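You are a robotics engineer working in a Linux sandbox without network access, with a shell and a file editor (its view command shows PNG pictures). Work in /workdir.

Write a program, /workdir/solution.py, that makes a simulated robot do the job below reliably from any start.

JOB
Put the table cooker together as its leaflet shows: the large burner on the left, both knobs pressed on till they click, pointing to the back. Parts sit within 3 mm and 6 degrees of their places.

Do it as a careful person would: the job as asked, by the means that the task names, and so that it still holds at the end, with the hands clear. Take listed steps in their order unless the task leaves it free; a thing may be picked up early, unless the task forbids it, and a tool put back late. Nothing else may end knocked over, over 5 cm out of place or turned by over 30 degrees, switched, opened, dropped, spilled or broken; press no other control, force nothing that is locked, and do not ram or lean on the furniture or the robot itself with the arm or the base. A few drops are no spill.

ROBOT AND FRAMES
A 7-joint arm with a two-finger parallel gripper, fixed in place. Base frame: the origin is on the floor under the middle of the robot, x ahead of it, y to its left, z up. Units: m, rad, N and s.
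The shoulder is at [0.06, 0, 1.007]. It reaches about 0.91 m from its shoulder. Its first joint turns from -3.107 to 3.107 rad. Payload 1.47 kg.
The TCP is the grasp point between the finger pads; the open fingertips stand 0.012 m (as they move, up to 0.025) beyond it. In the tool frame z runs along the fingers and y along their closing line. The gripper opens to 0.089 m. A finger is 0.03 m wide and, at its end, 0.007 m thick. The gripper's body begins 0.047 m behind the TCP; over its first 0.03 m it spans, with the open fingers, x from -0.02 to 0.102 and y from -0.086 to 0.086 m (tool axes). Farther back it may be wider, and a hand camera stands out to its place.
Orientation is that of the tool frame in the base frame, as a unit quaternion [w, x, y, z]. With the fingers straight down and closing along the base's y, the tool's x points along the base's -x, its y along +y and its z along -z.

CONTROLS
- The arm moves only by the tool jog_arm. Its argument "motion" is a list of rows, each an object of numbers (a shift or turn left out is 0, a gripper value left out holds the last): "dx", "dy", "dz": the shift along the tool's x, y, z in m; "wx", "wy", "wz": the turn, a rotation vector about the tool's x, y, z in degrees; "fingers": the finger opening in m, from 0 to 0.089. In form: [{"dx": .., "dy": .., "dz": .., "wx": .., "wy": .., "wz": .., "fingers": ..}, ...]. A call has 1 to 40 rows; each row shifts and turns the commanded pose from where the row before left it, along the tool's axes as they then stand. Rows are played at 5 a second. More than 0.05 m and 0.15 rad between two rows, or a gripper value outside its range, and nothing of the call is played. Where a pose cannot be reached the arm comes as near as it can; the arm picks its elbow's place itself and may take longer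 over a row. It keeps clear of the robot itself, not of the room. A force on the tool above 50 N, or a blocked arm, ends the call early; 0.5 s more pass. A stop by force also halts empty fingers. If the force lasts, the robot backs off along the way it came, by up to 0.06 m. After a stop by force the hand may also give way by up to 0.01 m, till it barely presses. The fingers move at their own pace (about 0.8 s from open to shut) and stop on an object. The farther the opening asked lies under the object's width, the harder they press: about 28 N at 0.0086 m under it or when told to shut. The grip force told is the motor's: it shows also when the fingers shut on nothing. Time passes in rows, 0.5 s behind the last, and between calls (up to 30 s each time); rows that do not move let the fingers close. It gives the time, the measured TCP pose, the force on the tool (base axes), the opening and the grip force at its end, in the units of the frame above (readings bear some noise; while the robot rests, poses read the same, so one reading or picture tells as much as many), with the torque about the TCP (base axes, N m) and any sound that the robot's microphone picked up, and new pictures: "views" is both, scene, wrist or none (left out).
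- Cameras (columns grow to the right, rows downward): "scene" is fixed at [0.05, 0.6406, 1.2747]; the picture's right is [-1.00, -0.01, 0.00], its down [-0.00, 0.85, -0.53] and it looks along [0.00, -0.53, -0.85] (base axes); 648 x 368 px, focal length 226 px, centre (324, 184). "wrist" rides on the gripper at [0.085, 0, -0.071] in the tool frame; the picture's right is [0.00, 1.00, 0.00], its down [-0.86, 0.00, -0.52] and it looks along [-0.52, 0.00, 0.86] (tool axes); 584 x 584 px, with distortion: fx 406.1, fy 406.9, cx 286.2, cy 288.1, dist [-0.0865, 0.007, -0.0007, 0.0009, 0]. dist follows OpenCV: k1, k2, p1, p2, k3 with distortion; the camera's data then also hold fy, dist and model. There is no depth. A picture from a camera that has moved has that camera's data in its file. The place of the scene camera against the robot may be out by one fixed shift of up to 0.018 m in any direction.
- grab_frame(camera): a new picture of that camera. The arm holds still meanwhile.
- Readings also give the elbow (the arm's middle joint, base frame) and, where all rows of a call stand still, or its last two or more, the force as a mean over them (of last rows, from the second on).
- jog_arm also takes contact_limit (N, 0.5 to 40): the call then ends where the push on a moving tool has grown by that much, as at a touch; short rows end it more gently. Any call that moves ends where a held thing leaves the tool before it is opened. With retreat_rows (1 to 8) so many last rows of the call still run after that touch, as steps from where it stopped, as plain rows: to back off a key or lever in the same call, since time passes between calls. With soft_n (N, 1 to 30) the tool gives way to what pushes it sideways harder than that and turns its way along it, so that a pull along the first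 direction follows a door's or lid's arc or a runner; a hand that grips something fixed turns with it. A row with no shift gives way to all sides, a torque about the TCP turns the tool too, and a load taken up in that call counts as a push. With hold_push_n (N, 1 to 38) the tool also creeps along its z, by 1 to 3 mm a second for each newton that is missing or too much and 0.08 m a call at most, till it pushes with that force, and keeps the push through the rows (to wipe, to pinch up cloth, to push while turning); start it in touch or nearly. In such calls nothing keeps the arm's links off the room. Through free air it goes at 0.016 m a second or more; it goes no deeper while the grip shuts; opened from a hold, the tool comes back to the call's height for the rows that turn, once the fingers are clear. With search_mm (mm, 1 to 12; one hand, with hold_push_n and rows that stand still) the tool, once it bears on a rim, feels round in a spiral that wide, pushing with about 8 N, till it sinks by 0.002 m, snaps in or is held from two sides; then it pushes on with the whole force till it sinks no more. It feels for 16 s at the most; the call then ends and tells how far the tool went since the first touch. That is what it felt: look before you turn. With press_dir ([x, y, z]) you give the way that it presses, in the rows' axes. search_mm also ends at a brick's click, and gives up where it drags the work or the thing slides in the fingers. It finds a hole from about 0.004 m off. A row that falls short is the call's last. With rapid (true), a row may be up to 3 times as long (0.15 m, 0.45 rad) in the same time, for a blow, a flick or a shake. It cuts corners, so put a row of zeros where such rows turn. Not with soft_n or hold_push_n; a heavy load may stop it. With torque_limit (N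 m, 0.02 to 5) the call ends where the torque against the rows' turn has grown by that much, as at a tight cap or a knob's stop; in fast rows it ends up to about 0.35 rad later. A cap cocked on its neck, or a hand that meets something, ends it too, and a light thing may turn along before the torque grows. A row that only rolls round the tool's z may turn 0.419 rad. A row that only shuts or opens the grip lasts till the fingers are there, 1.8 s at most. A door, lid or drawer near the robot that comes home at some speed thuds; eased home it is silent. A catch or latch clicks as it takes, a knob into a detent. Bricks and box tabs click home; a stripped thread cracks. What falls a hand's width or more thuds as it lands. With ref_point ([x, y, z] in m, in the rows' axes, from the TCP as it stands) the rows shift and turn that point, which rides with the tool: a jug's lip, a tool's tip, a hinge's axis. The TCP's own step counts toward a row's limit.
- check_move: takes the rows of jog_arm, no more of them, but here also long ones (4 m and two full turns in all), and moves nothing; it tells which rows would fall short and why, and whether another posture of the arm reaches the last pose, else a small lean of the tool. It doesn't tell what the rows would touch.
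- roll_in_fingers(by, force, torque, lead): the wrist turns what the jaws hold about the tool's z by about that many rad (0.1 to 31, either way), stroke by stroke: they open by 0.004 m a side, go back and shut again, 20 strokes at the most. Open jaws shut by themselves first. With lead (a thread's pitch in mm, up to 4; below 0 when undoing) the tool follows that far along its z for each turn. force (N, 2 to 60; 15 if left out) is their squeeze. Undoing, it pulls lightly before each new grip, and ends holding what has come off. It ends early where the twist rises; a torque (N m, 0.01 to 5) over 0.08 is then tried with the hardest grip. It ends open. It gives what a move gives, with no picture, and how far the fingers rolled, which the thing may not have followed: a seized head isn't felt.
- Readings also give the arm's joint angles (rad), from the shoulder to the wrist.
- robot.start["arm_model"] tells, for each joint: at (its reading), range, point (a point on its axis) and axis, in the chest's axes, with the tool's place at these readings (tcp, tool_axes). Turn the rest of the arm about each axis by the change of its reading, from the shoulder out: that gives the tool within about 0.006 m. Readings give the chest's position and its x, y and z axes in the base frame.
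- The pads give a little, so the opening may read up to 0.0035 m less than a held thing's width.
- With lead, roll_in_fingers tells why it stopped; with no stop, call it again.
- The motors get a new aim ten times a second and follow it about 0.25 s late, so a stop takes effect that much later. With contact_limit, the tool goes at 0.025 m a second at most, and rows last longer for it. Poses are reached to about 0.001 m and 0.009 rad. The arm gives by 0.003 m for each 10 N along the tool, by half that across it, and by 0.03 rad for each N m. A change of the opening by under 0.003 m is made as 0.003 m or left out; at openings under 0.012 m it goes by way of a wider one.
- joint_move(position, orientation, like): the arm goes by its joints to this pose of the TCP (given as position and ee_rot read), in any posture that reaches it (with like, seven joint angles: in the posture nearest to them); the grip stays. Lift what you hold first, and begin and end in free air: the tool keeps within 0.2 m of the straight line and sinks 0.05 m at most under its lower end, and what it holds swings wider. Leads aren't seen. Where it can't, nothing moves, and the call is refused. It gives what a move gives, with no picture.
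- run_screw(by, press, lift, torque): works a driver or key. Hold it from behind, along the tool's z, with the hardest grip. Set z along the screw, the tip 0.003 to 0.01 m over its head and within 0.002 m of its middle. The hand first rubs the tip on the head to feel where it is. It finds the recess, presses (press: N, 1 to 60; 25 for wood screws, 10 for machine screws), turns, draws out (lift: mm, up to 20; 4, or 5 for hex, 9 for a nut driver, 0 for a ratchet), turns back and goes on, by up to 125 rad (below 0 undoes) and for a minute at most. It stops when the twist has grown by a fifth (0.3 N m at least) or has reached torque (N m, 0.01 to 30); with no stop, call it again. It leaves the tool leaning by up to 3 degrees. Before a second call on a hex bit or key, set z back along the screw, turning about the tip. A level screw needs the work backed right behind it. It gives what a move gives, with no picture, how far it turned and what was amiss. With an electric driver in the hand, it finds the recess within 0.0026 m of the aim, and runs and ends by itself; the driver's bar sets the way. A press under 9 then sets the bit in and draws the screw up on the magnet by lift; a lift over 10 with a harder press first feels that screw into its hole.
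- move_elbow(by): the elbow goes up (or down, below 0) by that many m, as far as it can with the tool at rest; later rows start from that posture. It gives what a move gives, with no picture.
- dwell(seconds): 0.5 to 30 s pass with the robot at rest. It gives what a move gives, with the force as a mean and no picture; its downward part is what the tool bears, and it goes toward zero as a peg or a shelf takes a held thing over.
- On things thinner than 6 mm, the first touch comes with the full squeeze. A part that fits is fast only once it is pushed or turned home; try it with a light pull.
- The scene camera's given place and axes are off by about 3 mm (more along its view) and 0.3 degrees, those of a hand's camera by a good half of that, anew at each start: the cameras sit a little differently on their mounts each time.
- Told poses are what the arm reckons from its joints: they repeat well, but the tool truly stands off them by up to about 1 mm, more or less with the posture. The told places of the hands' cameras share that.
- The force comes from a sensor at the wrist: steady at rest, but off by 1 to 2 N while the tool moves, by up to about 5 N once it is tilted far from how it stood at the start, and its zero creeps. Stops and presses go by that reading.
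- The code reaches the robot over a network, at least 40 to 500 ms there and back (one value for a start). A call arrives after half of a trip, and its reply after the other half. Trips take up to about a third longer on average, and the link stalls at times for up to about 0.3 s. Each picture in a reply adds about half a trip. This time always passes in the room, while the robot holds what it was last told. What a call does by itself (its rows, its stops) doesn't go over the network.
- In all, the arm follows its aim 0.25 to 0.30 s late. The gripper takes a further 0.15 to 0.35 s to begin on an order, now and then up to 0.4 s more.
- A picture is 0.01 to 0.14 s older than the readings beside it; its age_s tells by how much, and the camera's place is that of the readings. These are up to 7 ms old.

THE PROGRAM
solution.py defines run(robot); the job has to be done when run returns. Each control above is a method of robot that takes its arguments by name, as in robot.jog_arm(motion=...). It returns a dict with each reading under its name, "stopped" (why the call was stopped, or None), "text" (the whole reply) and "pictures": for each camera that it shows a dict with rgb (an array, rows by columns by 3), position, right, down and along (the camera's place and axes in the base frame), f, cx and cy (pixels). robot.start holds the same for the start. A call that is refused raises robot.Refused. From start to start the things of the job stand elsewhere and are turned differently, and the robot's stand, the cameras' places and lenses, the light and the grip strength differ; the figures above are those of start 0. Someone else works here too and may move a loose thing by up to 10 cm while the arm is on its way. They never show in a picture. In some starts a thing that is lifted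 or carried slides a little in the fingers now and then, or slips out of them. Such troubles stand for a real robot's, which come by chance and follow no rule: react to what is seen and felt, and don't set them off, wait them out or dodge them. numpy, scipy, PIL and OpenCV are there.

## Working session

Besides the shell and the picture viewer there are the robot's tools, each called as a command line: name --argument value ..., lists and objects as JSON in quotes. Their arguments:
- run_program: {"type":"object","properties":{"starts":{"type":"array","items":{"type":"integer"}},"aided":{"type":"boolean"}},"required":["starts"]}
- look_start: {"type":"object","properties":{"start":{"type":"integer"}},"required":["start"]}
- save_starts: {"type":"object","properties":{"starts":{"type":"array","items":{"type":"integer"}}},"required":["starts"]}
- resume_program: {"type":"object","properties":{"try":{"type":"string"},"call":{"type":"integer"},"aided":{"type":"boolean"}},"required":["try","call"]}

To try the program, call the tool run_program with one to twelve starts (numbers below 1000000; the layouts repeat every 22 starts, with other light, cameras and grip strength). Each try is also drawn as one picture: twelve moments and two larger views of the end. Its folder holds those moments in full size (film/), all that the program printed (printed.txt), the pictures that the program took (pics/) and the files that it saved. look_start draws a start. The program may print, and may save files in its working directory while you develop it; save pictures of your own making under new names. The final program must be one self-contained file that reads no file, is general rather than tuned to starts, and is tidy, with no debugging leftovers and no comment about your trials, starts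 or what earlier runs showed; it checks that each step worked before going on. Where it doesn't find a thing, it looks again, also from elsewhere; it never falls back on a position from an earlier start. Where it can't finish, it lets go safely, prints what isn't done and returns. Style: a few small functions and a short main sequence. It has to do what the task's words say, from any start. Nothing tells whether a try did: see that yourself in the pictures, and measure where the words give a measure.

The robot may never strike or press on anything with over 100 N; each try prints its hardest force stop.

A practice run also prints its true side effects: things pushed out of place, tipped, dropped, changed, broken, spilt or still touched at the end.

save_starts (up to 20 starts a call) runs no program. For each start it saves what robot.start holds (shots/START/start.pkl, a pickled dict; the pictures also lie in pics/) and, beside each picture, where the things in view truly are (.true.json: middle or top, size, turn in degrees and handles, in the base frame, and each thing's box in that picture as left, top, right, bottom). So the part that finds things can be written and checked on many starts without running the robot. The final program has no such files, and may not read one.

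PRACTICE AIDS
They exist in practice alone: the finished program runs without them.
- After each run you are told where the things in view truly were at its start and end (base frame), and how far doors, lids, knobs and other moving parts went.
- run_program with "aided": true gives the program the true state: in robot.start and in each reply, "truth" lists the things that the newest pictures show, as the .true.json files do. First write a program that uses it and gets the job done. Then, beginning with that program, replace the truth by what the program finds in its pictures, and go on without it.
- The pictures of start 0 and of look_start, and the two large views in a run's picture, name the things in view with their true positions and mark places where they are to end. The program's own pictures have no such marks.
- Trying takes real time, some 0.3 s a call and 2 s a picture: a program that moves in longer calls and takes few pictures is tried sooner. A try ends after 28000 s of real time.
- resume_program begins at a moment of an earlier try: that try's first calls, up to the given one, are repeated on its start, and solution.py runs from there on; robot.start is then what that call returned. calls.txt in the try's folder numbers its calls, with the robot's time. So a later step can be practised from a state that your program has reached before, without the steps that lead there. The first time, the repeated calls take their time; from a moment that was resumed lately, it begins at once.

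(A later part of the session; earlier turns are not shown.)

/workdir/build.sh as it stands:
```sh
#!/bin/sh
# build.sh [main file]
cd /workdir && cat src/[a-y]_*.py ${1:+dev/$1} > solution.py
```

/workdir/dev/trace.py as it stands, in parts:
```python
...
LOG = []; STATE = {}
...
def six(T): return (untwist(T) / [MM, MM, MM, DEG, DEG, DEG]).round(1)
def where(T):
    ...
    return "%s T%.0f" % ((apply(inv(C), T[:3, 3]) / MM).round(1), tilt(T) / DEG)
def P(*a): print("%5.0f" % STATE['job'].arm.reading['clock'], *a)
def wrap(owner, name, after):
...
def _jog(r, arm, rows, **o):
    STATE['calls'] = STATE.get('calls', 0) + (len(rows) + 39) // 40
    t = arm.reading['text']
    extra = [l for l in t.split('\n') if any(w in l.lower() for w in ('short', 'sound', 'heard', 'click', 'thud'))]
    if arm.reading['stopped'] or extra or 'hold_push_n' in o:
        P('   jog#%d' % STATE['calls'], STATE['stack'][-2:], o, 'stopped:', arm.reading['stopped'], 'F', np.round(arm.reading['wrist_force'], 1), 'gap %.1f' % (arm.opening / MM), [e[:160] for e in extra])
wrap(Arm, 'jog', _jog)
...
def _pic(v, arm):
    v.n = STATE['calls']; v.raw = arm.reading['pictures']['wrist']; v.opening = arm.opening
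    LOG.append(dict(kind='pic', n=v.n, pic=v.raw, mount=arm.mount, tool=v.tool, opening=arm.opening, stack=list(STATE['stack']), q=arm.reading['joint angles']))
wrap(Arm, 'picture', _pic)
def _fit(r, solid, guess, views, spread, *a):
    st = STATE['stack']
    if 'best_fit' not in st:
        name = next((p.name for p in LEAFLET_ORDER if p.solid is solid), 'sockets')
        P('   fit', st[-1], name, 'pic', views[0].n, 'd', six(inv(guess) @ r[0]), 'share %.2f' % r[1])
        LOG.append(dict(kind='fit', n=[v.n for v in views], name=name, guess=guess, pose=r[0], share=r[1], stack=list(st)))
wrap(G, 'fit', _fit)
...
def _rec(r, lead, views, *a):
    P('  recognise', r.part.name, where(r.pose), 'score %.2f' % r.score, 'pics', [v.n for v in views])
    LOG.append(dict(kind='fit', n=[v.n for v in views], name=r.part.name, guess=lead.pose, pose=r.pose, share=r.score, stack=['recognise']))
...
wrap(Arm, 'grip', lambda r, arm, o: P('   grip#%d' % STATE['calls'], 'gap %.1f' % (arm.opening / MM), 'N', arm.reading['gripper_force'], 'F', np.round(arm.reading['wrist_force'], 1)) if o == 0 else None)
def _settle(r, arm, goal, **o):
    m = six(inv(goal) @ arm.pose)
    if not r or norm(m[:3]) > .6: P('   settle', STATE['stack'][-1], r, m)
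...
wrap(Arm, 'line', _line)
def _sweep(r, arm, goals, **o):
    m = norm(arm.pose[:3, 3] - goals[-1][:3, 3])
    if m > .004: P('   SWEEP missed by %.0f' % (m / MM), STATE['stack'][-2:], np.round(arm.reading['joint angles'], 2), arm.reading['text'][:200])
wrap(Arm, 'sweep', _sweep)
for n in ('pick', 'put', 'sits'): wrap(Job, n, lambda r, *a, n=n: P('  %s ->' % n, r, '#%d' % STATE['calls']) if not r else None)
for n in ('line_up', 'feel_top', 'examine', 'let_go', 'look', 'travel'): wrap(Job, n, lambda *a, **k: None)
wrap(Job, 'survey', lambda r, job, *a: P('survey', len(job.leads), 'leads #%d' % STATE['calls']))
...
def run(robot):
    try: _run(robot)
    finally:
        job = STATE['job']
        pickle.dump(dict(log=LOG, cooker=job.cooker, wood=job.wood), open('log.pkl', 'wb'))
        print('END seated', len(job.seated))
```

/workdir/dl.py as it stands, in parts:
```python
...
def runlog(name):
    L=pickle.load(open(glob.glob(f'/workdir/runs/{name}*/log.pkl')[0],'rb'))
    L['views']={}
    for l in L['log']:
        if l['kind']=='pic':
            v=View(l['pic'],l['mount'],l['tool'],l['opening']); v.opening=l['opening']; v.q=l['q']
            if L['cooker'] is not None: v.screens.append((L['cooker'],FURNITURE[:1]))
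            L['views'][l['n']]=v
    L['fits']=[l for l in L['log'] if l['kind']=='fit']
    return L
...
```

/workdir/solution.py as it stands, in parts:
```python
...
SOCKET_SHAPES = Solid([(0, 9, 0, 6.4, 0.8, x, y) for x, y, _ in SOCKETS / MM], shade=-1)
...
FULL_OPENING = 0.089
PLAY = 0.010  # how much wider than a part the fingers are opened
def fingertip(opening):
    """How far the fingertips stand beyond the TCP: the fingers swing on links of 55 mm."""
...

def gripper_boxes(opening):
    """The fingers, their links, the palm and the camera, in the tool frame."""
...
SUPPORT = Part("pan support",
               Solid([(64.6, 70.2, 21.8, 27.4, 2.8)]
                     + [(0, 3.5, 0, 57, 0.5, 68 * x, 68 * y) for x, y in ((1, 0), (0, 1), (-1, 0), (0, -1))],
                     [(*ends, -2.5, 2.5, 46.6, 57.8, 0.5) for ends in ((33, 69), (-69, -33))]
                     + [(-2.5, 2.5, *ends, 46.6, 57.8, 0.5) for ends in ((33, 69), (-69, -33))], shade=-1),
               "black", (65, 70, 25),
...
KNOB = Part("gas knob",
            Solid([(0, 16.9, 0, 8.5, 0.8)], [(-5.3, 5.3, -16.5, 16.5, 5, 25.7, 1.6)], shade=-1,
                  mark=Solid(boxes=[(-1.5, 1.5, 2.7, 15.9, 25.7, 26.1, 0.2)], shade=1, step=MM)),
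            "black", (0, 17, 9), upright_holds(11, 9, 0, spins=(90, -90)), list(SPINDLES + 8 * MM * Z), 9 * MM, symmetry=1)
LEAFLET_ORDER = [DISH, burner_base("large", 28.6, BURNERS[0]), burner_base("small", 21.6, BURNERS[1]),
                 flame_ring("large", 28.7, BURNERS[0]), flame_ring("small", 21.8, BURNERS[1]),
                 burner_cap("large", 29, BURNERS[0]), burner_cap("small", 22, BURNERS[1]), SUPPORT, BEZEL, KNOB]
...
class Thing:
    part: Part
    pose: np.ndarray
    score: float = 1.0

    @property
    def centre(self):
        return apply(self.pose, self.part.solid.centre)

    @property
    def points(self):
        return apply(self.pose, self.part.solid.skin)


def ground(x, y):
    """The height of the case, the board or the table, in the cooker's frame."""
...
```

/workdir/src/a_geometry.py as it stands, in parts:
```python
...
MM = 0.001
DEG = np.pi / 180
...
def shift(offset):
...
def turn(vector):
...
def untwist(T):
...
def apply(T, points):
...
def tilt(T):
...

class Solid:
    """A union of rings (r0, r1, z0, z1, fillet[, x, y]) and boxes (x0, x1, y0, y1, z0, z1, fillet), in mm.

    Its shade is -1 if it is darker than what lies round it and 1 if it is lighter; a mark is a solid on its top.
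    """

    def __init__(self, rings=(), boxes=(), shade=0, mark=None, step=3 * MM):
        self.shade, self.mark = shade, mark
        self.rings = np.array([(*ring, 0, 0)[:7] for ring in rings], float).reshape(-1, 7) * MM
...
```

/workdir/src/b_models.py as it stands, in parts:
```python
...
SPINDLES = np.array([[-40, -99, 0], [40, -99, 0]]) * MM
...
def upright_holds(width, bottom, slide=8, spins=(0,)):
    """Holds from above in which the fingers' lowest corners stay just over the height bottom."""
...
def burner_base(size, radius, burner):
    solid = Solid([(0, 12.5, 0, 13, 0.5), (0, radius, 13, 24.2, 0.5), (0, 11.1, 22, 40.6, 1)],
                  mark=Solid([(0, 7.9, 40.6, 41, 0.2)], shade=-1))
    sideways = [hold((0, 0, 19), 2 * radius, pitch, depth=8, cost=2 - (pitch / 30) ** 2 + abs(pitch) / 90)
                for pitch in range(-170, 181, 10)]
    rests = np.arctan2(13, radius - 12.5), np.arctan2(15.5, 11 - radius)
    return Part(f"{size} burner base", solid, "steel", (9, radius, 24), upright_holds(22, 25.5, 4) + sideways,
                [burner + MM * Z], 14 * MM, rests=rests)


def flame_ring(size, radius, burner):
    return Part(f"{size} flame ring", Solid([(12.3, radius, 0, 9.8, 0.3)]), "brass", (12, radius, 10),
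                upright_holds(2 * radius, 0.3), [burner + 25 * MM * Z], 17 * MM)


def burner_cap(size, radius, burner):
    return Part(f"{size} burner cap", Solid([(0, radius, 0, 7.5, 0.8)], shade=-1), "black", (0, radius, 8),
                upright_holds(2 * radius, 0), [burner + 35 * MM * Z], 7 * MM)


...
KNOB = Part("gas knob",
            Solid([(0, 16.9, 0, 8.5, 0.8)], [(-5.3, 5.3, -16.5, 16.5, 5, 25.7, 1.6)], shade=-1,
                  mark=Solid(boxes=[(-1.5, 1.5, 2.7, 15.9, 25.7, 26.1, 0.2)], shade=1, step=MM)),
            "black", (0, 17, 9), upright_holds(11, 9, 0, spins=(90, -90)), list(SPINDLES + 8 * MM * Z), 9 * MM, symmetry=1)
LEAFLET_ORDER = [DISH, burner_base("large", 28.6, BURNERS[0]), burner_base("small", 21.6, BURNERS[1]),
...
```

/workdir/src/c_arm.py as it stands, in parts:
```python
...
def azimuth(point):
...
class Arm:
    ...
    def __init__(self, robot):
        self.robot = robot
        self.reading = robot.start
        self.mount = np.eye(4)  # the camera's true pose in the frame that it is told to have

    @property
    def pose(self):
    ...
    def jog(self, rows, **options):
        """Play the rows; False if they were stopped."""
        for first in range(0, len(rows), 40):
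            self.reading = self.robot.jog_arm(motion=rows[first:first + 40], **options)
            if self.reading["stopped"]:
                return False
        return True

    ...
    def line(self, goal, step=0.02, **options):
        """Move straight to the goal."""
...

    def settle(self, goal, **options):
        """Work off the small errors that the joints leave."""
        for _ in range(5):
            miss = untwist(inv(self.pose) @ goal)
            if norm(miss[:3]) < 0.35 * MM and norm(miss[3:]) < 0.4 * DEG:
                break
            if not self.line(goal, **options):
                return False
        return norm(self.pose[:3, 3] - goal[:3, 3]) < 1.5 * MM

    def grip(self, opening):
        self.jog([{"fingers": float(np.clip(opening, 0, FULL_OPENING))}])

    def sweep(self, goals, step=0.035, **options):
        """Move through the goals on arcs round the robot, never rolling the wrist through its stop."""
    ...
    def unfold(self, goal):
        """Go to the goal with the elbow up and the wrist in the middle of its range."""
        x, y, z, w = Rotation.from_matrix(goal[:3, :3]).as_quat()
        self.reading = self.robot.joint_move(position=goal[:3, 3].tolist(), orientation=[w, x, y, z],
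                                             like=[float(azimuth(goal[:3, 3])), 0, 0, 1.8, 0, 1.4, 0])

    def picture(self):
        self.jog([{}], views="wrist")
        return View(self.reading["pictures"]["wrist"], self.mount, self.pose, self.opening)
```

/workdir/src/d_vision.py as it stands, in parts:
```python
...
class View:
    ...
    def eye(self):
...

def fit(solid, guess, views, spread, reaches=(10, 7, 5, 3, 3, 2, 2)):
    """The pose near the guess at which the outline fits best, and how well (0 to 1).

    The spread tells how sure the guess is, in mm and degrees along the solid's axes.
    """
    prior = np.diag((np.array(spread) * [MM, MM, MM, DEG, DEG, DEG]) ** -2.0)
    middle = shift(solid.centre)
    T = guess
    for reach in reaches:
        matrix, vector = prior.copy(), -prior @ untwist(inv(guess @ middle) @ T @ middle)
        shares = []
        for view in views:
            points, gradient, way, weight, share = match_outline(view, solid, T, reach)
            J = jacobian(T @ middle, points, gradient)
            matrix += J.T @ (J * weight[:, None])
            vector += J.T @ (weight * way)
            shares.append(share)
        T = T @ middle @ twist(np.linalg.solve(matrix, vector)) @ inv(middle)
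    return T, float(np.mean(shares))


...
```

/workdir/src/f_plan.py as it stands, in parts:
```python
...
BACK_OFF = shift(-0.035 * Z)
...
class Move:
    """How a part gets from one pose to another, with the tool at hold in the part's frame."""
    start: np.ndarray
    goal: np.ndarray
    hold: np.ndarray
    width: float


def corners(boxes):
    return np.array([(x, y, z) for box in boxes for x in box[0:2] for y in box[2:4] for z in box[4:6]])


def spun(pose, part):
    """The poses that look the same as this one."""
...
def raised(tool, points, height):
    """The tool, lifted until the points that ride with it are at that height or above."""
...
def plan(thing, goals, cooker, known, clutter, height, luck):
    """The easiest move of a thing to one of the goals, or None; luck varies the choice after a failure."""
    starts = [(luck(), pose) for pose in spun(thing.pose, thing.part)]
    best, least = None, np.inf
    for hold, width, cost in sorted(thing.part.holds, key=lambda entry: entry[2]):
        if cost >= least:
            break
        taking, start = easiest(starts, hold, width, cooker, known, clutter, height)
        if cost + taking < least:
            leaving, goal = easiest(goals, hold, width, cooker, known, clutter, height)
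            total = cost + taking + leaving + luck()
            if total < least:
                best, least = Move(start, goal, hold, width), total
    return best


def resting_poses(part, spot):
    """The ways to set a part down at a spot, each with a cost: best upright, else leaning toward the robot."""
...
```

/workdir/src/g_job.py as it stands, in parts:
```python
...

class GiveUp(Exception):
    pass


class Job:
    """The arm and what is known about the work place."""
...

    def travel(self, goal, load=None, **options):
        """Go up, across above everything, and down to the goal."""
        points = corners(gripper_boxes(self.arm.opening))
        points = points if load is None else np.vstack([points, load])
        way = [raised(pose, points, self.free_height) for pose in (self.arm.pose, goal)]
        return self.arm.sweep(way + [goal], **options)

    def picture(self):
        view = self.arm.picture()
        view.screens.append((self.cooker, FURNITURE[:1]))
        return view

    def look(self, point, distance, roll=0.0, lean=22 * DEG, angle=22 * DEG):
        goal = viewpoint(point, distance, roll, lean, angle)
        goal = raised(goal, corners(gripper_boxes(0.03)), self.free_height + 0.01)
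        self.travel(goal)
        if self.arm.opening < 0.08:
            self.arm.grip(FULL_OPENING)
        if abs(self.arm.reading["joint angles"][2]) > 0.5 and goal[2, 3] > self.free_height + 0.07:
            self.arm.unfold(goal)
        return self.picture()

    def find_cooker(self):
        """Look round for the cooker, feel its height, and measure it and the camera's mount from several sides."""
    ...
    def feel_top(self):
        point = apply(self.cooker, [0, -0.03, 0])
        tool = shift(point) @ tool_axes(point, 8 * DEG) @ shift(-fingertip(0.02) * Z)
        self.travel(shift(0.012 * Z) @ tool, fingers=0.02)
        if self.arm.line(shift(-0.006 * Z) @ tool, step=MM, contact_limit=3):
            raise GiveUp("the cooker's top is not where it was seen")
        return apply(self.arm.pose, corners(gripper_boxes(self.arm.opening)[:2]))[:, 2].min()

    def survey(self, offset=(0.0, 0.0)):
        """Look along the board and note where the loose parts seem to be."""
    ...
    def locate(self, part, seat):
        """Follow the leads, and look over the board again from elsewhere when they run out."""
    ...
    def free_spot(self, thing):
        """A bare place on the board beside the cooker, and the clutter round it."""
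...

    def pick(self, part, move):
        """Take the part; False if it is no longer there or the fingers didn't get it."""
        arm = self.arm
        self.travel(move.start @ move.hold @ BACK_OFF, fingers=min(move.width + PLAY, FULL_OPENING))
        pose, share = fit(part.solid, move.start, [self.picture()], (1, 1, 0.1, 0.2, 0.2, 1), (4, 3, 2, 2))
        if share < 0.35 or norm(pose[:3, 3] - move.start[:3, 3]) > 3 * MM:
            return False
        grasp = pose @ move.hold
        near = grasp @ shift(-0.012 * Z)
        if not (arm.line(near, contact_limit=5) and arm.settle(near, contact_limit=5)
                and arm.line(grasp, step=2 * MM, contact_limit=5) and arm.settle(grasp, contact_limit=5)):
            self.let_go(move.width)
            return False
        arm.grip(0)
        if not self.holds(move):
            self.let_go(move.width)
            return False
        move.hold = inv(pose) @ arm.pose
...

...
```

```bash
cd /workdir && cp -r src old/src_run010 && python3 - <<'EOF'
import re
def sub(path, old, new, count=1):
    s=open(path).read()
    assert old in s, (path, old[:60])
    open(path,'w').write(s.replace(old,new,count))

# models
p='src/b_models.py'
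sub(p,"[burner + MM * Z], 14 * MM, rests=rests)","[burner + 1.7 * MM * Z], 13.5 * MM, rests=rests)")
sub(p,"[burner + 25 * MM * Z], 17 * MM)","[burner + 26 * MM * Z], 17 * MM)")
sub(p,"[burner + 35 * MM * Z], 7 * MM)","[burner + 36 * MM * Z], 7 * MM)")
sub(p,"""            Solid([(0, 16.9, 0, 8.5, 0.8)], [(-5.3, 5.3, -16.5, 16.5, 5, 25.7, 1.6)], shade=-1,
                  mark=Solid(boxes=[(-1.5, 1.5, 2.7, 15.9, 25.7, 26.1, 0.2)], shade=1, step=MM)),
            "black", (0, 17, 9), upright_holds(11, 9, 0, spins=(90, -90)), list(SPINDLES + 8 * MM * Z), 9 * MM, symmetry=1)""",
"""            Solid([(0, 16.9, 0, 8.8, 0.5)], [(-5.6, 5.6, -15.7, 15.7, 4, 26.2, 2.3)], shade=-1,
                  mark=Solid(boxes=[(-1.4, 1.4, 1.8, 14.8, 26.2, 26.6, 0.2)], shade=1, step=MM)),
            "black", (0, 17, 9), upright_holds(12, 9, 0, spins=(90, -90)), list(SPINDLES + 8 * MM * Z), 9 * MM,
            symmetry=1)""")

# arm
p='src/c_arm.py'
s=open(p).read()
a=s.index("    def settle("); b=s.index("    def grip(")
s=s[:a]+'''    def approach(self, goal, way, stages):
        """Come gently to the goal from one way, by stages (mm): each works off what the joints left of the last."""
        for stage in stages:
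            step = 1.5 * MM if stage == stages[-1] else 5 * MM
            if not self.line(shift(way * stage * MM) @ goal, step, contact_limit=4):
                return

    def press(self, force, rows=5, **options):
        """Push straight down with that force."""
        self.jog([{}] * rows, hold_push_n=force, press_dir=(-self.pose[2, :3]).tolist(), **options)

'''+s[b:]
s=s.replace('''        self.mount = np.eye(4)  # the camera's true pose in the frame that it is told to have
''','''        self.mount = np.eye(4)  # the camera's true pose in the frame that it is told to have
        self.clicked = False
''')
s=s.replace('''            if self.reading["stopped"]:
''','''            self.clicked |= any(sound in self.reading["text"].partition("heard:")[2] for sound in ("snap", "click"))
            if self.reading["stopped"]:
''')
s=s.replace('''        self.reading = self.robot.joint_move(position=goal[:3, 3].tolist(), orientation=[w, x, y, z],
                                             like=[float(azimuth(goal[:3, 3])), 0, 0, 1.8, 0, 1.4, 0])
''','''        try:
            self.reading = self.robot.joint_move(position=goal[:3, 3].tolist(), orientation=[w, x, y, z],
                                                 like=[float(azimuth(goal[:3, 3])), 0, 0, 1.8, 0, 1.4, 0])
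        except self.robot.Refused:
            self.sweep([goal])
''')
open(p,'w').write(s)

# vision
p='src/d_vision.py'
sub(p,'''def fit(solid, guess, views, spread, reaches=(10, 7, 5, 3, 3, 2, 2)):''','''def fit(solid, guess, views, spread, reaches=(10, 7, 5, 3, 3, 2, 2), pivot=None):''')
sub(p,'''in mm and degrees along the solid's axes.''','''in mm and degrees along the axes of the pivot (the solid's middle).''')
sub(p,'''    middle = shift(solid.centre)
    T = guess''','''    middle = shift(solid.centre) if pivot is None else pivot
    T = guess''')
EOF
grep -n "heard" runs/0*/printed.txt | head
```

```text
runs/010_start9/printed.txt:167:  744    jog#461 ['install', 'put'] {'hold_push_n': 36} stopped: None F [ -8.7 -15.2  36.7] gap 12.0 ['heard: snap']
runs/010_start9/printed.txt:180:  791    jog#489 ['install', 'put'] {'hold_push_n': 36} stopped: None F [-13.9 -16.   34.8] gap 12.0 ['heard: snap']
```

```bash
cd /workdir && python3 - <<'EOF'
p='src/g_job.py'
s=open(p).read()
a=s.index("    def travel("); b=s.index("    def picture(")
s=s[:a]+'''    def route(self, goal, load=np.zeros((0, 3))):
        """Up, across above everything, and down to the goal."""
        points = np.vstack([corners(gripper_boxes(self.arm.opening)), load])
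        return [raised(self.arm.pose, points, self.free_height), raised(goal, points, self.free_height), goal]

'''+s[b:]
s=s.replace("self.travel(goal)","self.arm.sweep(self.route(goal))")
s=s.replace("self.travel(shift(0.012 * Z) @ tool, fingers=0.02)","self.arm.sweep(self.route(shift(0.012 * Z) @ tool), fingers=0.02)")
a=s.index("    def pick(")
s=s[:a]+'''    def suspect(self, part, pose):
        """Note that the part may lie under this pose."""
        x, y, _ = apply(inv(self.cooker), pose[:3, 3])
        self.leads.insert(0, Thing(part, self.cooker @ shift([x, y, ground(x, y)])))

    def holds(self, move):
        return max(1.2 * MM, move.width - 6 * MM) < self.arm.opening < move.width + 4 * MM

    def let_go(self, move):
        self.arm.grip(move.width + PLAY)
        self.arm.line(self.arm.pose @ BACK_OFF)

    def pick(self, move):
        """Take the part; False if it is no longer there or the fingers didn't get it."""
        arm = self.arm
        arm.sweep(self.route(move.start @ move.hold @ BACK_OFF), fingers=min(move.width + PLAY, FULL_OPENING))
        pose, share = fit(move.part.solid, move.start, [self.picture()], (1, 1, 0.1, 0.2, 0.2, 1), (4, 3, 2, 2))
        if share < 0.35 or norm(pose[:3, 3] - move.start[:3, 3]) > 3 * MM:
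            return False
        grasp = pose @ move.hold
        arm.approach(grasp, -grasp[:3, 2], (16, 7, 0))
        miss = apply(inv(grasp), arm.pose[:3, 3])
        if norm(miss) < 2.5 * MM:
            arm.grip(0)
            if self.holds(move):
                move.hold = move.hold @ shift(miss * [1, 0, 1])
                return True
        self.let_go(move)
        return False

    def carry(self, move, goal):
        """Take the held part to a pose; False if it slipped out on the way."""
        for stop in self.route(goal @ move.hold, apply(inv(move.hold), move.part.solid.skin)):
            self.arm.sweep([stop])
            if not self.holds(move):
                return False
        return True

    def line_up(self, move, goal, above):
        """Hover over the goal and see how the part sits in the fingers; the tool's pose at the goal, or None."""
        for _ in range(4):
            self.arm.line(shift(Z * above) @ goal @ move.hold)
            view = self.picture()
            if not self.holds(move):
                return None
            expected = view.tool @ inv(move.hold)
            pose, share = in_hand(move, view)
            if share < 0.3:
                return None
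            move.hold = inv(pose) @ view.tool
            if near(pose, expected, 1.5 * MM, 3 * DEG):
                break
        cooker, _ = fit(SOCKET_SHAPES, self.cooker, [view], (0.3, 0.3, 0.05, 0.01, 0.01, 0.05), (3, 2, 2))
        return cooker @ inv(self.cooker) @ goal @ move.hold

    def click_on(self):
        """Press ever harder until the knob clicks."""
        arm = self.arm
        for force in (10, 17, 24, 31, 38):
            if not arm.clicked:
                arm.press(force)
        if not arm.clicked:
            arm.line(shift(-2 * MM * Z) @ arm.pose)
        arm.press(2)
        return arm.clicked

    def insert(self, move):
        """Lower the held part into its seat, feeling for it where it meets a rim; False if it won't go home."""
        arm, entry = self.arm, move.part.entry
        for _ in range(3):
            home = self.line_up(move, move.goal, entry + HOVER)
            if home is None:
                return False
            arm.clicked = False
            arm.approach(home, Z, (entry / MM + 6, entry / MM + 2, -2))
            if arm.pose[2, 3] > home[2, 3] + 3.5 * MM and self.holds(move):
                arm.press(8, search_mm=4)
            if arm.pose[2, 3] < home[2, 3] + 3.5 * MM and (move.part is not KNOB or self.click_on()):
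                return True
        return False

    def set_down(self, move, goal):
        """Put the held part down at a pose on the board."""
        if self.carry(move, shift(Z * HOVER) @ goal):
            home = self.line_up(move, goal, HOVER)
            self.arm.approach(goal @ move.hold if home is None else home, Z, (5, -6))
            self.let_go(move)
        self.leads.insert(0, Thing(move.part, shift(goal[:3, 3])))

    def sits(self, part, seat):
        """Whether a picture, from here or else from farther off, shows the part in its seat."""
        for picture in self.picture, lambda: self.look(seat[:3, 3], 0.22, 30 * DEG):
            pose, share = fit(part.solid, seat, [picture()], (2, 2, 0.5, 3, 3, 5), (5, 3, 2, 2))
            if share > 0.35 and near(pose, seat, 2.5 * MM, 5 * DEG):
                return True
        return False

    def choose(self, thing, clutter, seat, daring):
        """A move to the seat or, where no hold suits both places, to a better spot on the board."""
        def luck():
            return self.random.uniform(0, daring)

        goals = [(0.0, pose) for pose in spun(seat, thing.part)]
        move = plan(thing, goals, self.cooker, self.known, clutter, self.free_height, luck)
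        if move is None:
            spot, more = self.free_spot(thing)
            goals, clutter = resting_poses(thing.part, spot), np.vstack([clutter, more])
            move = plan(thing, goals, self.cooker, self.known, clutter, self.free_height, luck)
        if move is None:
            raise GiveUp(f"the {thing.part.name} lies where it can't be taken")
        return move

    def install(self, part, place):
        seat = self.cooker @ shift(place) @ turn(Z * np.pi / 4 * (part is SUPPORT))
        for attempt in range(12):
            move = self.choose(*self.locate(part, seat), seat, min(attempt, 3))
            self.suspect(part, move.start)
            if not self.pick(move):
                continue
            if norm(move.goal[:3, 3] - seat[:3, 3]) > MM:
                self.set_down(move, move.goal)
            elif self.carry(move, shift(Z * (part.entry + HOVER)) @ move.goal) and self.insert(move):
                self.let_go(move)
                if self.sits(part, move.goal):
                    self.leads.pop(0)
                    self.seated.append(Thing(part, move.goal))
                    return
                self.leads.insert(0, Thing(part, move.goal))
            elif self.holds(move):
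                self.set_down(move, move.start)
            else:
                self.suspect(part, self.arm.pose @ inv(move.hold))
        raise GiveUp(f"the {part.name} would not go into its seat")


def run(robot):
    job = Job(robot)
    try:
        job.find_cooker()
        job.survey()
        for part in LEAFLET_ORDER:
            for place in part.seats:
                job.install(part, place)
    except GiveUp as reason:
        print(f"Not done: {reason}.")
    job.look(job.cooker[:3, 3], 0.35)
'''
s=s.replace('''class GiveUp(Exception):''','''HOVER = 0.012


class GiveUp(Exception):''')
open(p,'w').write(s)

def sub(path, old, new, count=1):
    s=open(path).read()
    assert old in s, (path, old[:60])
    open(path,'w').write(s.replace(old,new,count))
sub('src/a_geometry.py','''class Solid:''','''def near(A, B, distance, angle):
    miss = untwist(inv(A) @ B)
    return norm(miss[:3]) < distance and norm(miss[3:]) < angle


class Solid:''')
p='src/f_plan.py'
sub(p,'''    start: np.ndarray
''','''    part: Part
    start: np.ndarray
''')
sub(p,"Move(start, goal, hold, width)","Move(thing.part, start, goal, hold, width)")
sub(p,'''def corners(boxes):''','''def in_hand(move, view):
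    """The pose of the held part, which may have slid or swung between the pads, and how well it fits."""
    pads = move.hold @ shift(fingertip(move.width) * Z)
    firm = fit(move.part.solid, view.tool @ inv(move.hold), [view], (1, 0.2, 0.1, 0.3, 0.3, 0.5), (4, 3, 2, 2), pads)
    guesses = [view.tool @ shift((fingertip(move.width) + slide) * Z) @ turn(Y * swing * DEG) @ inv(pads)
               for slide in (0, 7 * MM) for swing in (0, -15, 15)]
    slid = max((fit(move.part.solid, guess, [view], (4, 0.2, 4, 2, 8, 1), pivot=pads) for guess in guesses),
               key=lambda result: result[1])
    return slid if slid[1] > firm[1] + 0.05 else firm


def corners(boxes):''')

# trace
p='dev/trace.py'
s=open(p).read()
s=s.replace('''def _fit(r, solid, guess, views, spread, *a):
    st = STATE['stack']
    if 'best_fit' not in st:''','''def verr(name, pose, view):
    tr = [t for t in (view.truth or []) if t['name'] == name]
    if not tr: return ''
    part = next(p for p in LEAFLET_ORDER if p.name == name)
    top = {'cap': 11.5, 'ish': 13, 'ort': 58, 'zel': 8, 'nob': 26.4, 'ase': 41, 'ing': 10}[name[-3:]]
    c = apply(pose, [0, 0, top / 2 * MM]); t = min(tr, key=lambda t: norm(c - t['centre']))
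    return '| err %s tilt %.0f/%s' % (((c - t['centre']) / MM).round(1), tilt(pose) / DEG, t.get('tilt'))
def _hand(r, move, view):
    e = view.tool @ inv(move.hold); pads = view.tool @ shift(fingertip(move.width) * Z)
    P('   in_hand pic', view.n, 'd', six(inv(pads) @ r[0] @ inv(e) @ pads), 'share %.2f' % r[1], verr(move.part.name, r[0], view))
    LOG.append(dict(kind='fit', n=[view.n], name=move.part.name, guess=e, pose=r[0], share=r[1], stack=['hand'], width=move.width, hold=move.hold))
wrap(G, 'in_hand', _hand)
def _fit(r, solid, guess, views, spread, *a, **k):
    st = STATE['stack']
    if 'best_fit' not in st and 'in_hand' not in st:''')
s=s.replace("""'share %.2f' % r[1])
        LOG""","""'share %.2f' % r[1], verr(name, r[0], views[0]))
        LOG""")
s=s.replace("""'pics', [v.n for v in views])""","""'pics', [v.n for v in views], verr(r.part.name, r.pose, views[-1]))""")
s=s.replace("v.opening = arm.opening\n","v.opening = arm.opening; v.truth = arm.reading.get('truth')\n")
s=s.replace("q=arm.reading['joint angles']))","q=arm.reading['joint angles'], truth=v.truth))")
a=s.index("def _settle"); b=s.index("def _sweep")
s=s[:a]+'''wrap(Arm, 'approach', lambda r, arm, goal, *a: P('   approach#%d' % STATE['calls'], STATE['stack'][-1], 'miss', ((arm.pose[:3, 3] - goal[:3, 3]) / MM).round(1), six(inv(goal) @ arm.pose)[3:], 'stopped' if arm.reading['stopped'] else ''))
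wrap(Arm, 'press', lambda r, arm, force, **o: P('   press#%d' % STATE['calls'], force, o, where(arm.pose), 'F', np.round(arm.reading['wrist_force'], 1), arm.clicked, arm.reading['text'][:250].replace('\\n', ' / ') if o else ''))
'''+s[b:]
s=s.replace("""    if arm.reading['stopped'] or extra or 'hold_push_n' in o:
        P('   jog#%d' % STATE['calls'], STATE['stack'][-2:], o, 'stopped:', arm.reading['stopped'],""","""    if (arm.reading['stopped'] and 'contact_limit' not in o and 'hold_push_n' not in o) or extra:
        P('   JOG#%d' % STATE['calls'], STATE['stack'][-2:], 'stopped:', arm.reading['stopped'],""")
s=s.replace("for n in ('pick', 'put', 'sits'): wrap(Job, n, lambda r, *a, n=n: P('  %s ->' % n,","for n in ('pick', 'carry', 'insert', 'sits', 'examine', 'click_on'): wrap(Job, n, lambda r, *a, n=n: P('  FAIL %s ->' % n,")
s=s.replace("('line_up', 'feel_top', 'examine', 'let_go', 'look', 'travel')","('line_up', 'feel_top', 'let_go', 'look', 'set_down')")
s=s.replace("def P(*a): print(\"%5.0f\" % STATE['job'].arm.reading['clock'], *a)","""OUT = []
def P(*a): OUT.append(' '.join(map(str, ("%5.0f" % STATE['job'].arm.reading['clock'], *a))))""")
s=s.replace("        print('END seated', len(job.seated))","""        open('trace.txt', 'w').write('\\n'.join(OUT) + '\\n')
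        print('END seated', len(job.seated), 'fails', sum('FAIL' in l for l in OUT), 'searches', sum('search_mm' in l for l in OUT))""")
open(p,'w').write(s)
s=open('dl.py').read()
s=s.replace("v.q=l['q']","v.q=l['q']; v.truth=l.get('truth')")
open('dl.py','w').write(s)
EOF
./build.sh trace.py && python3 -c "
import solution" && python3 -m pyflakes solution.py 2>/dev/null | head
```

```text
(no output)
```

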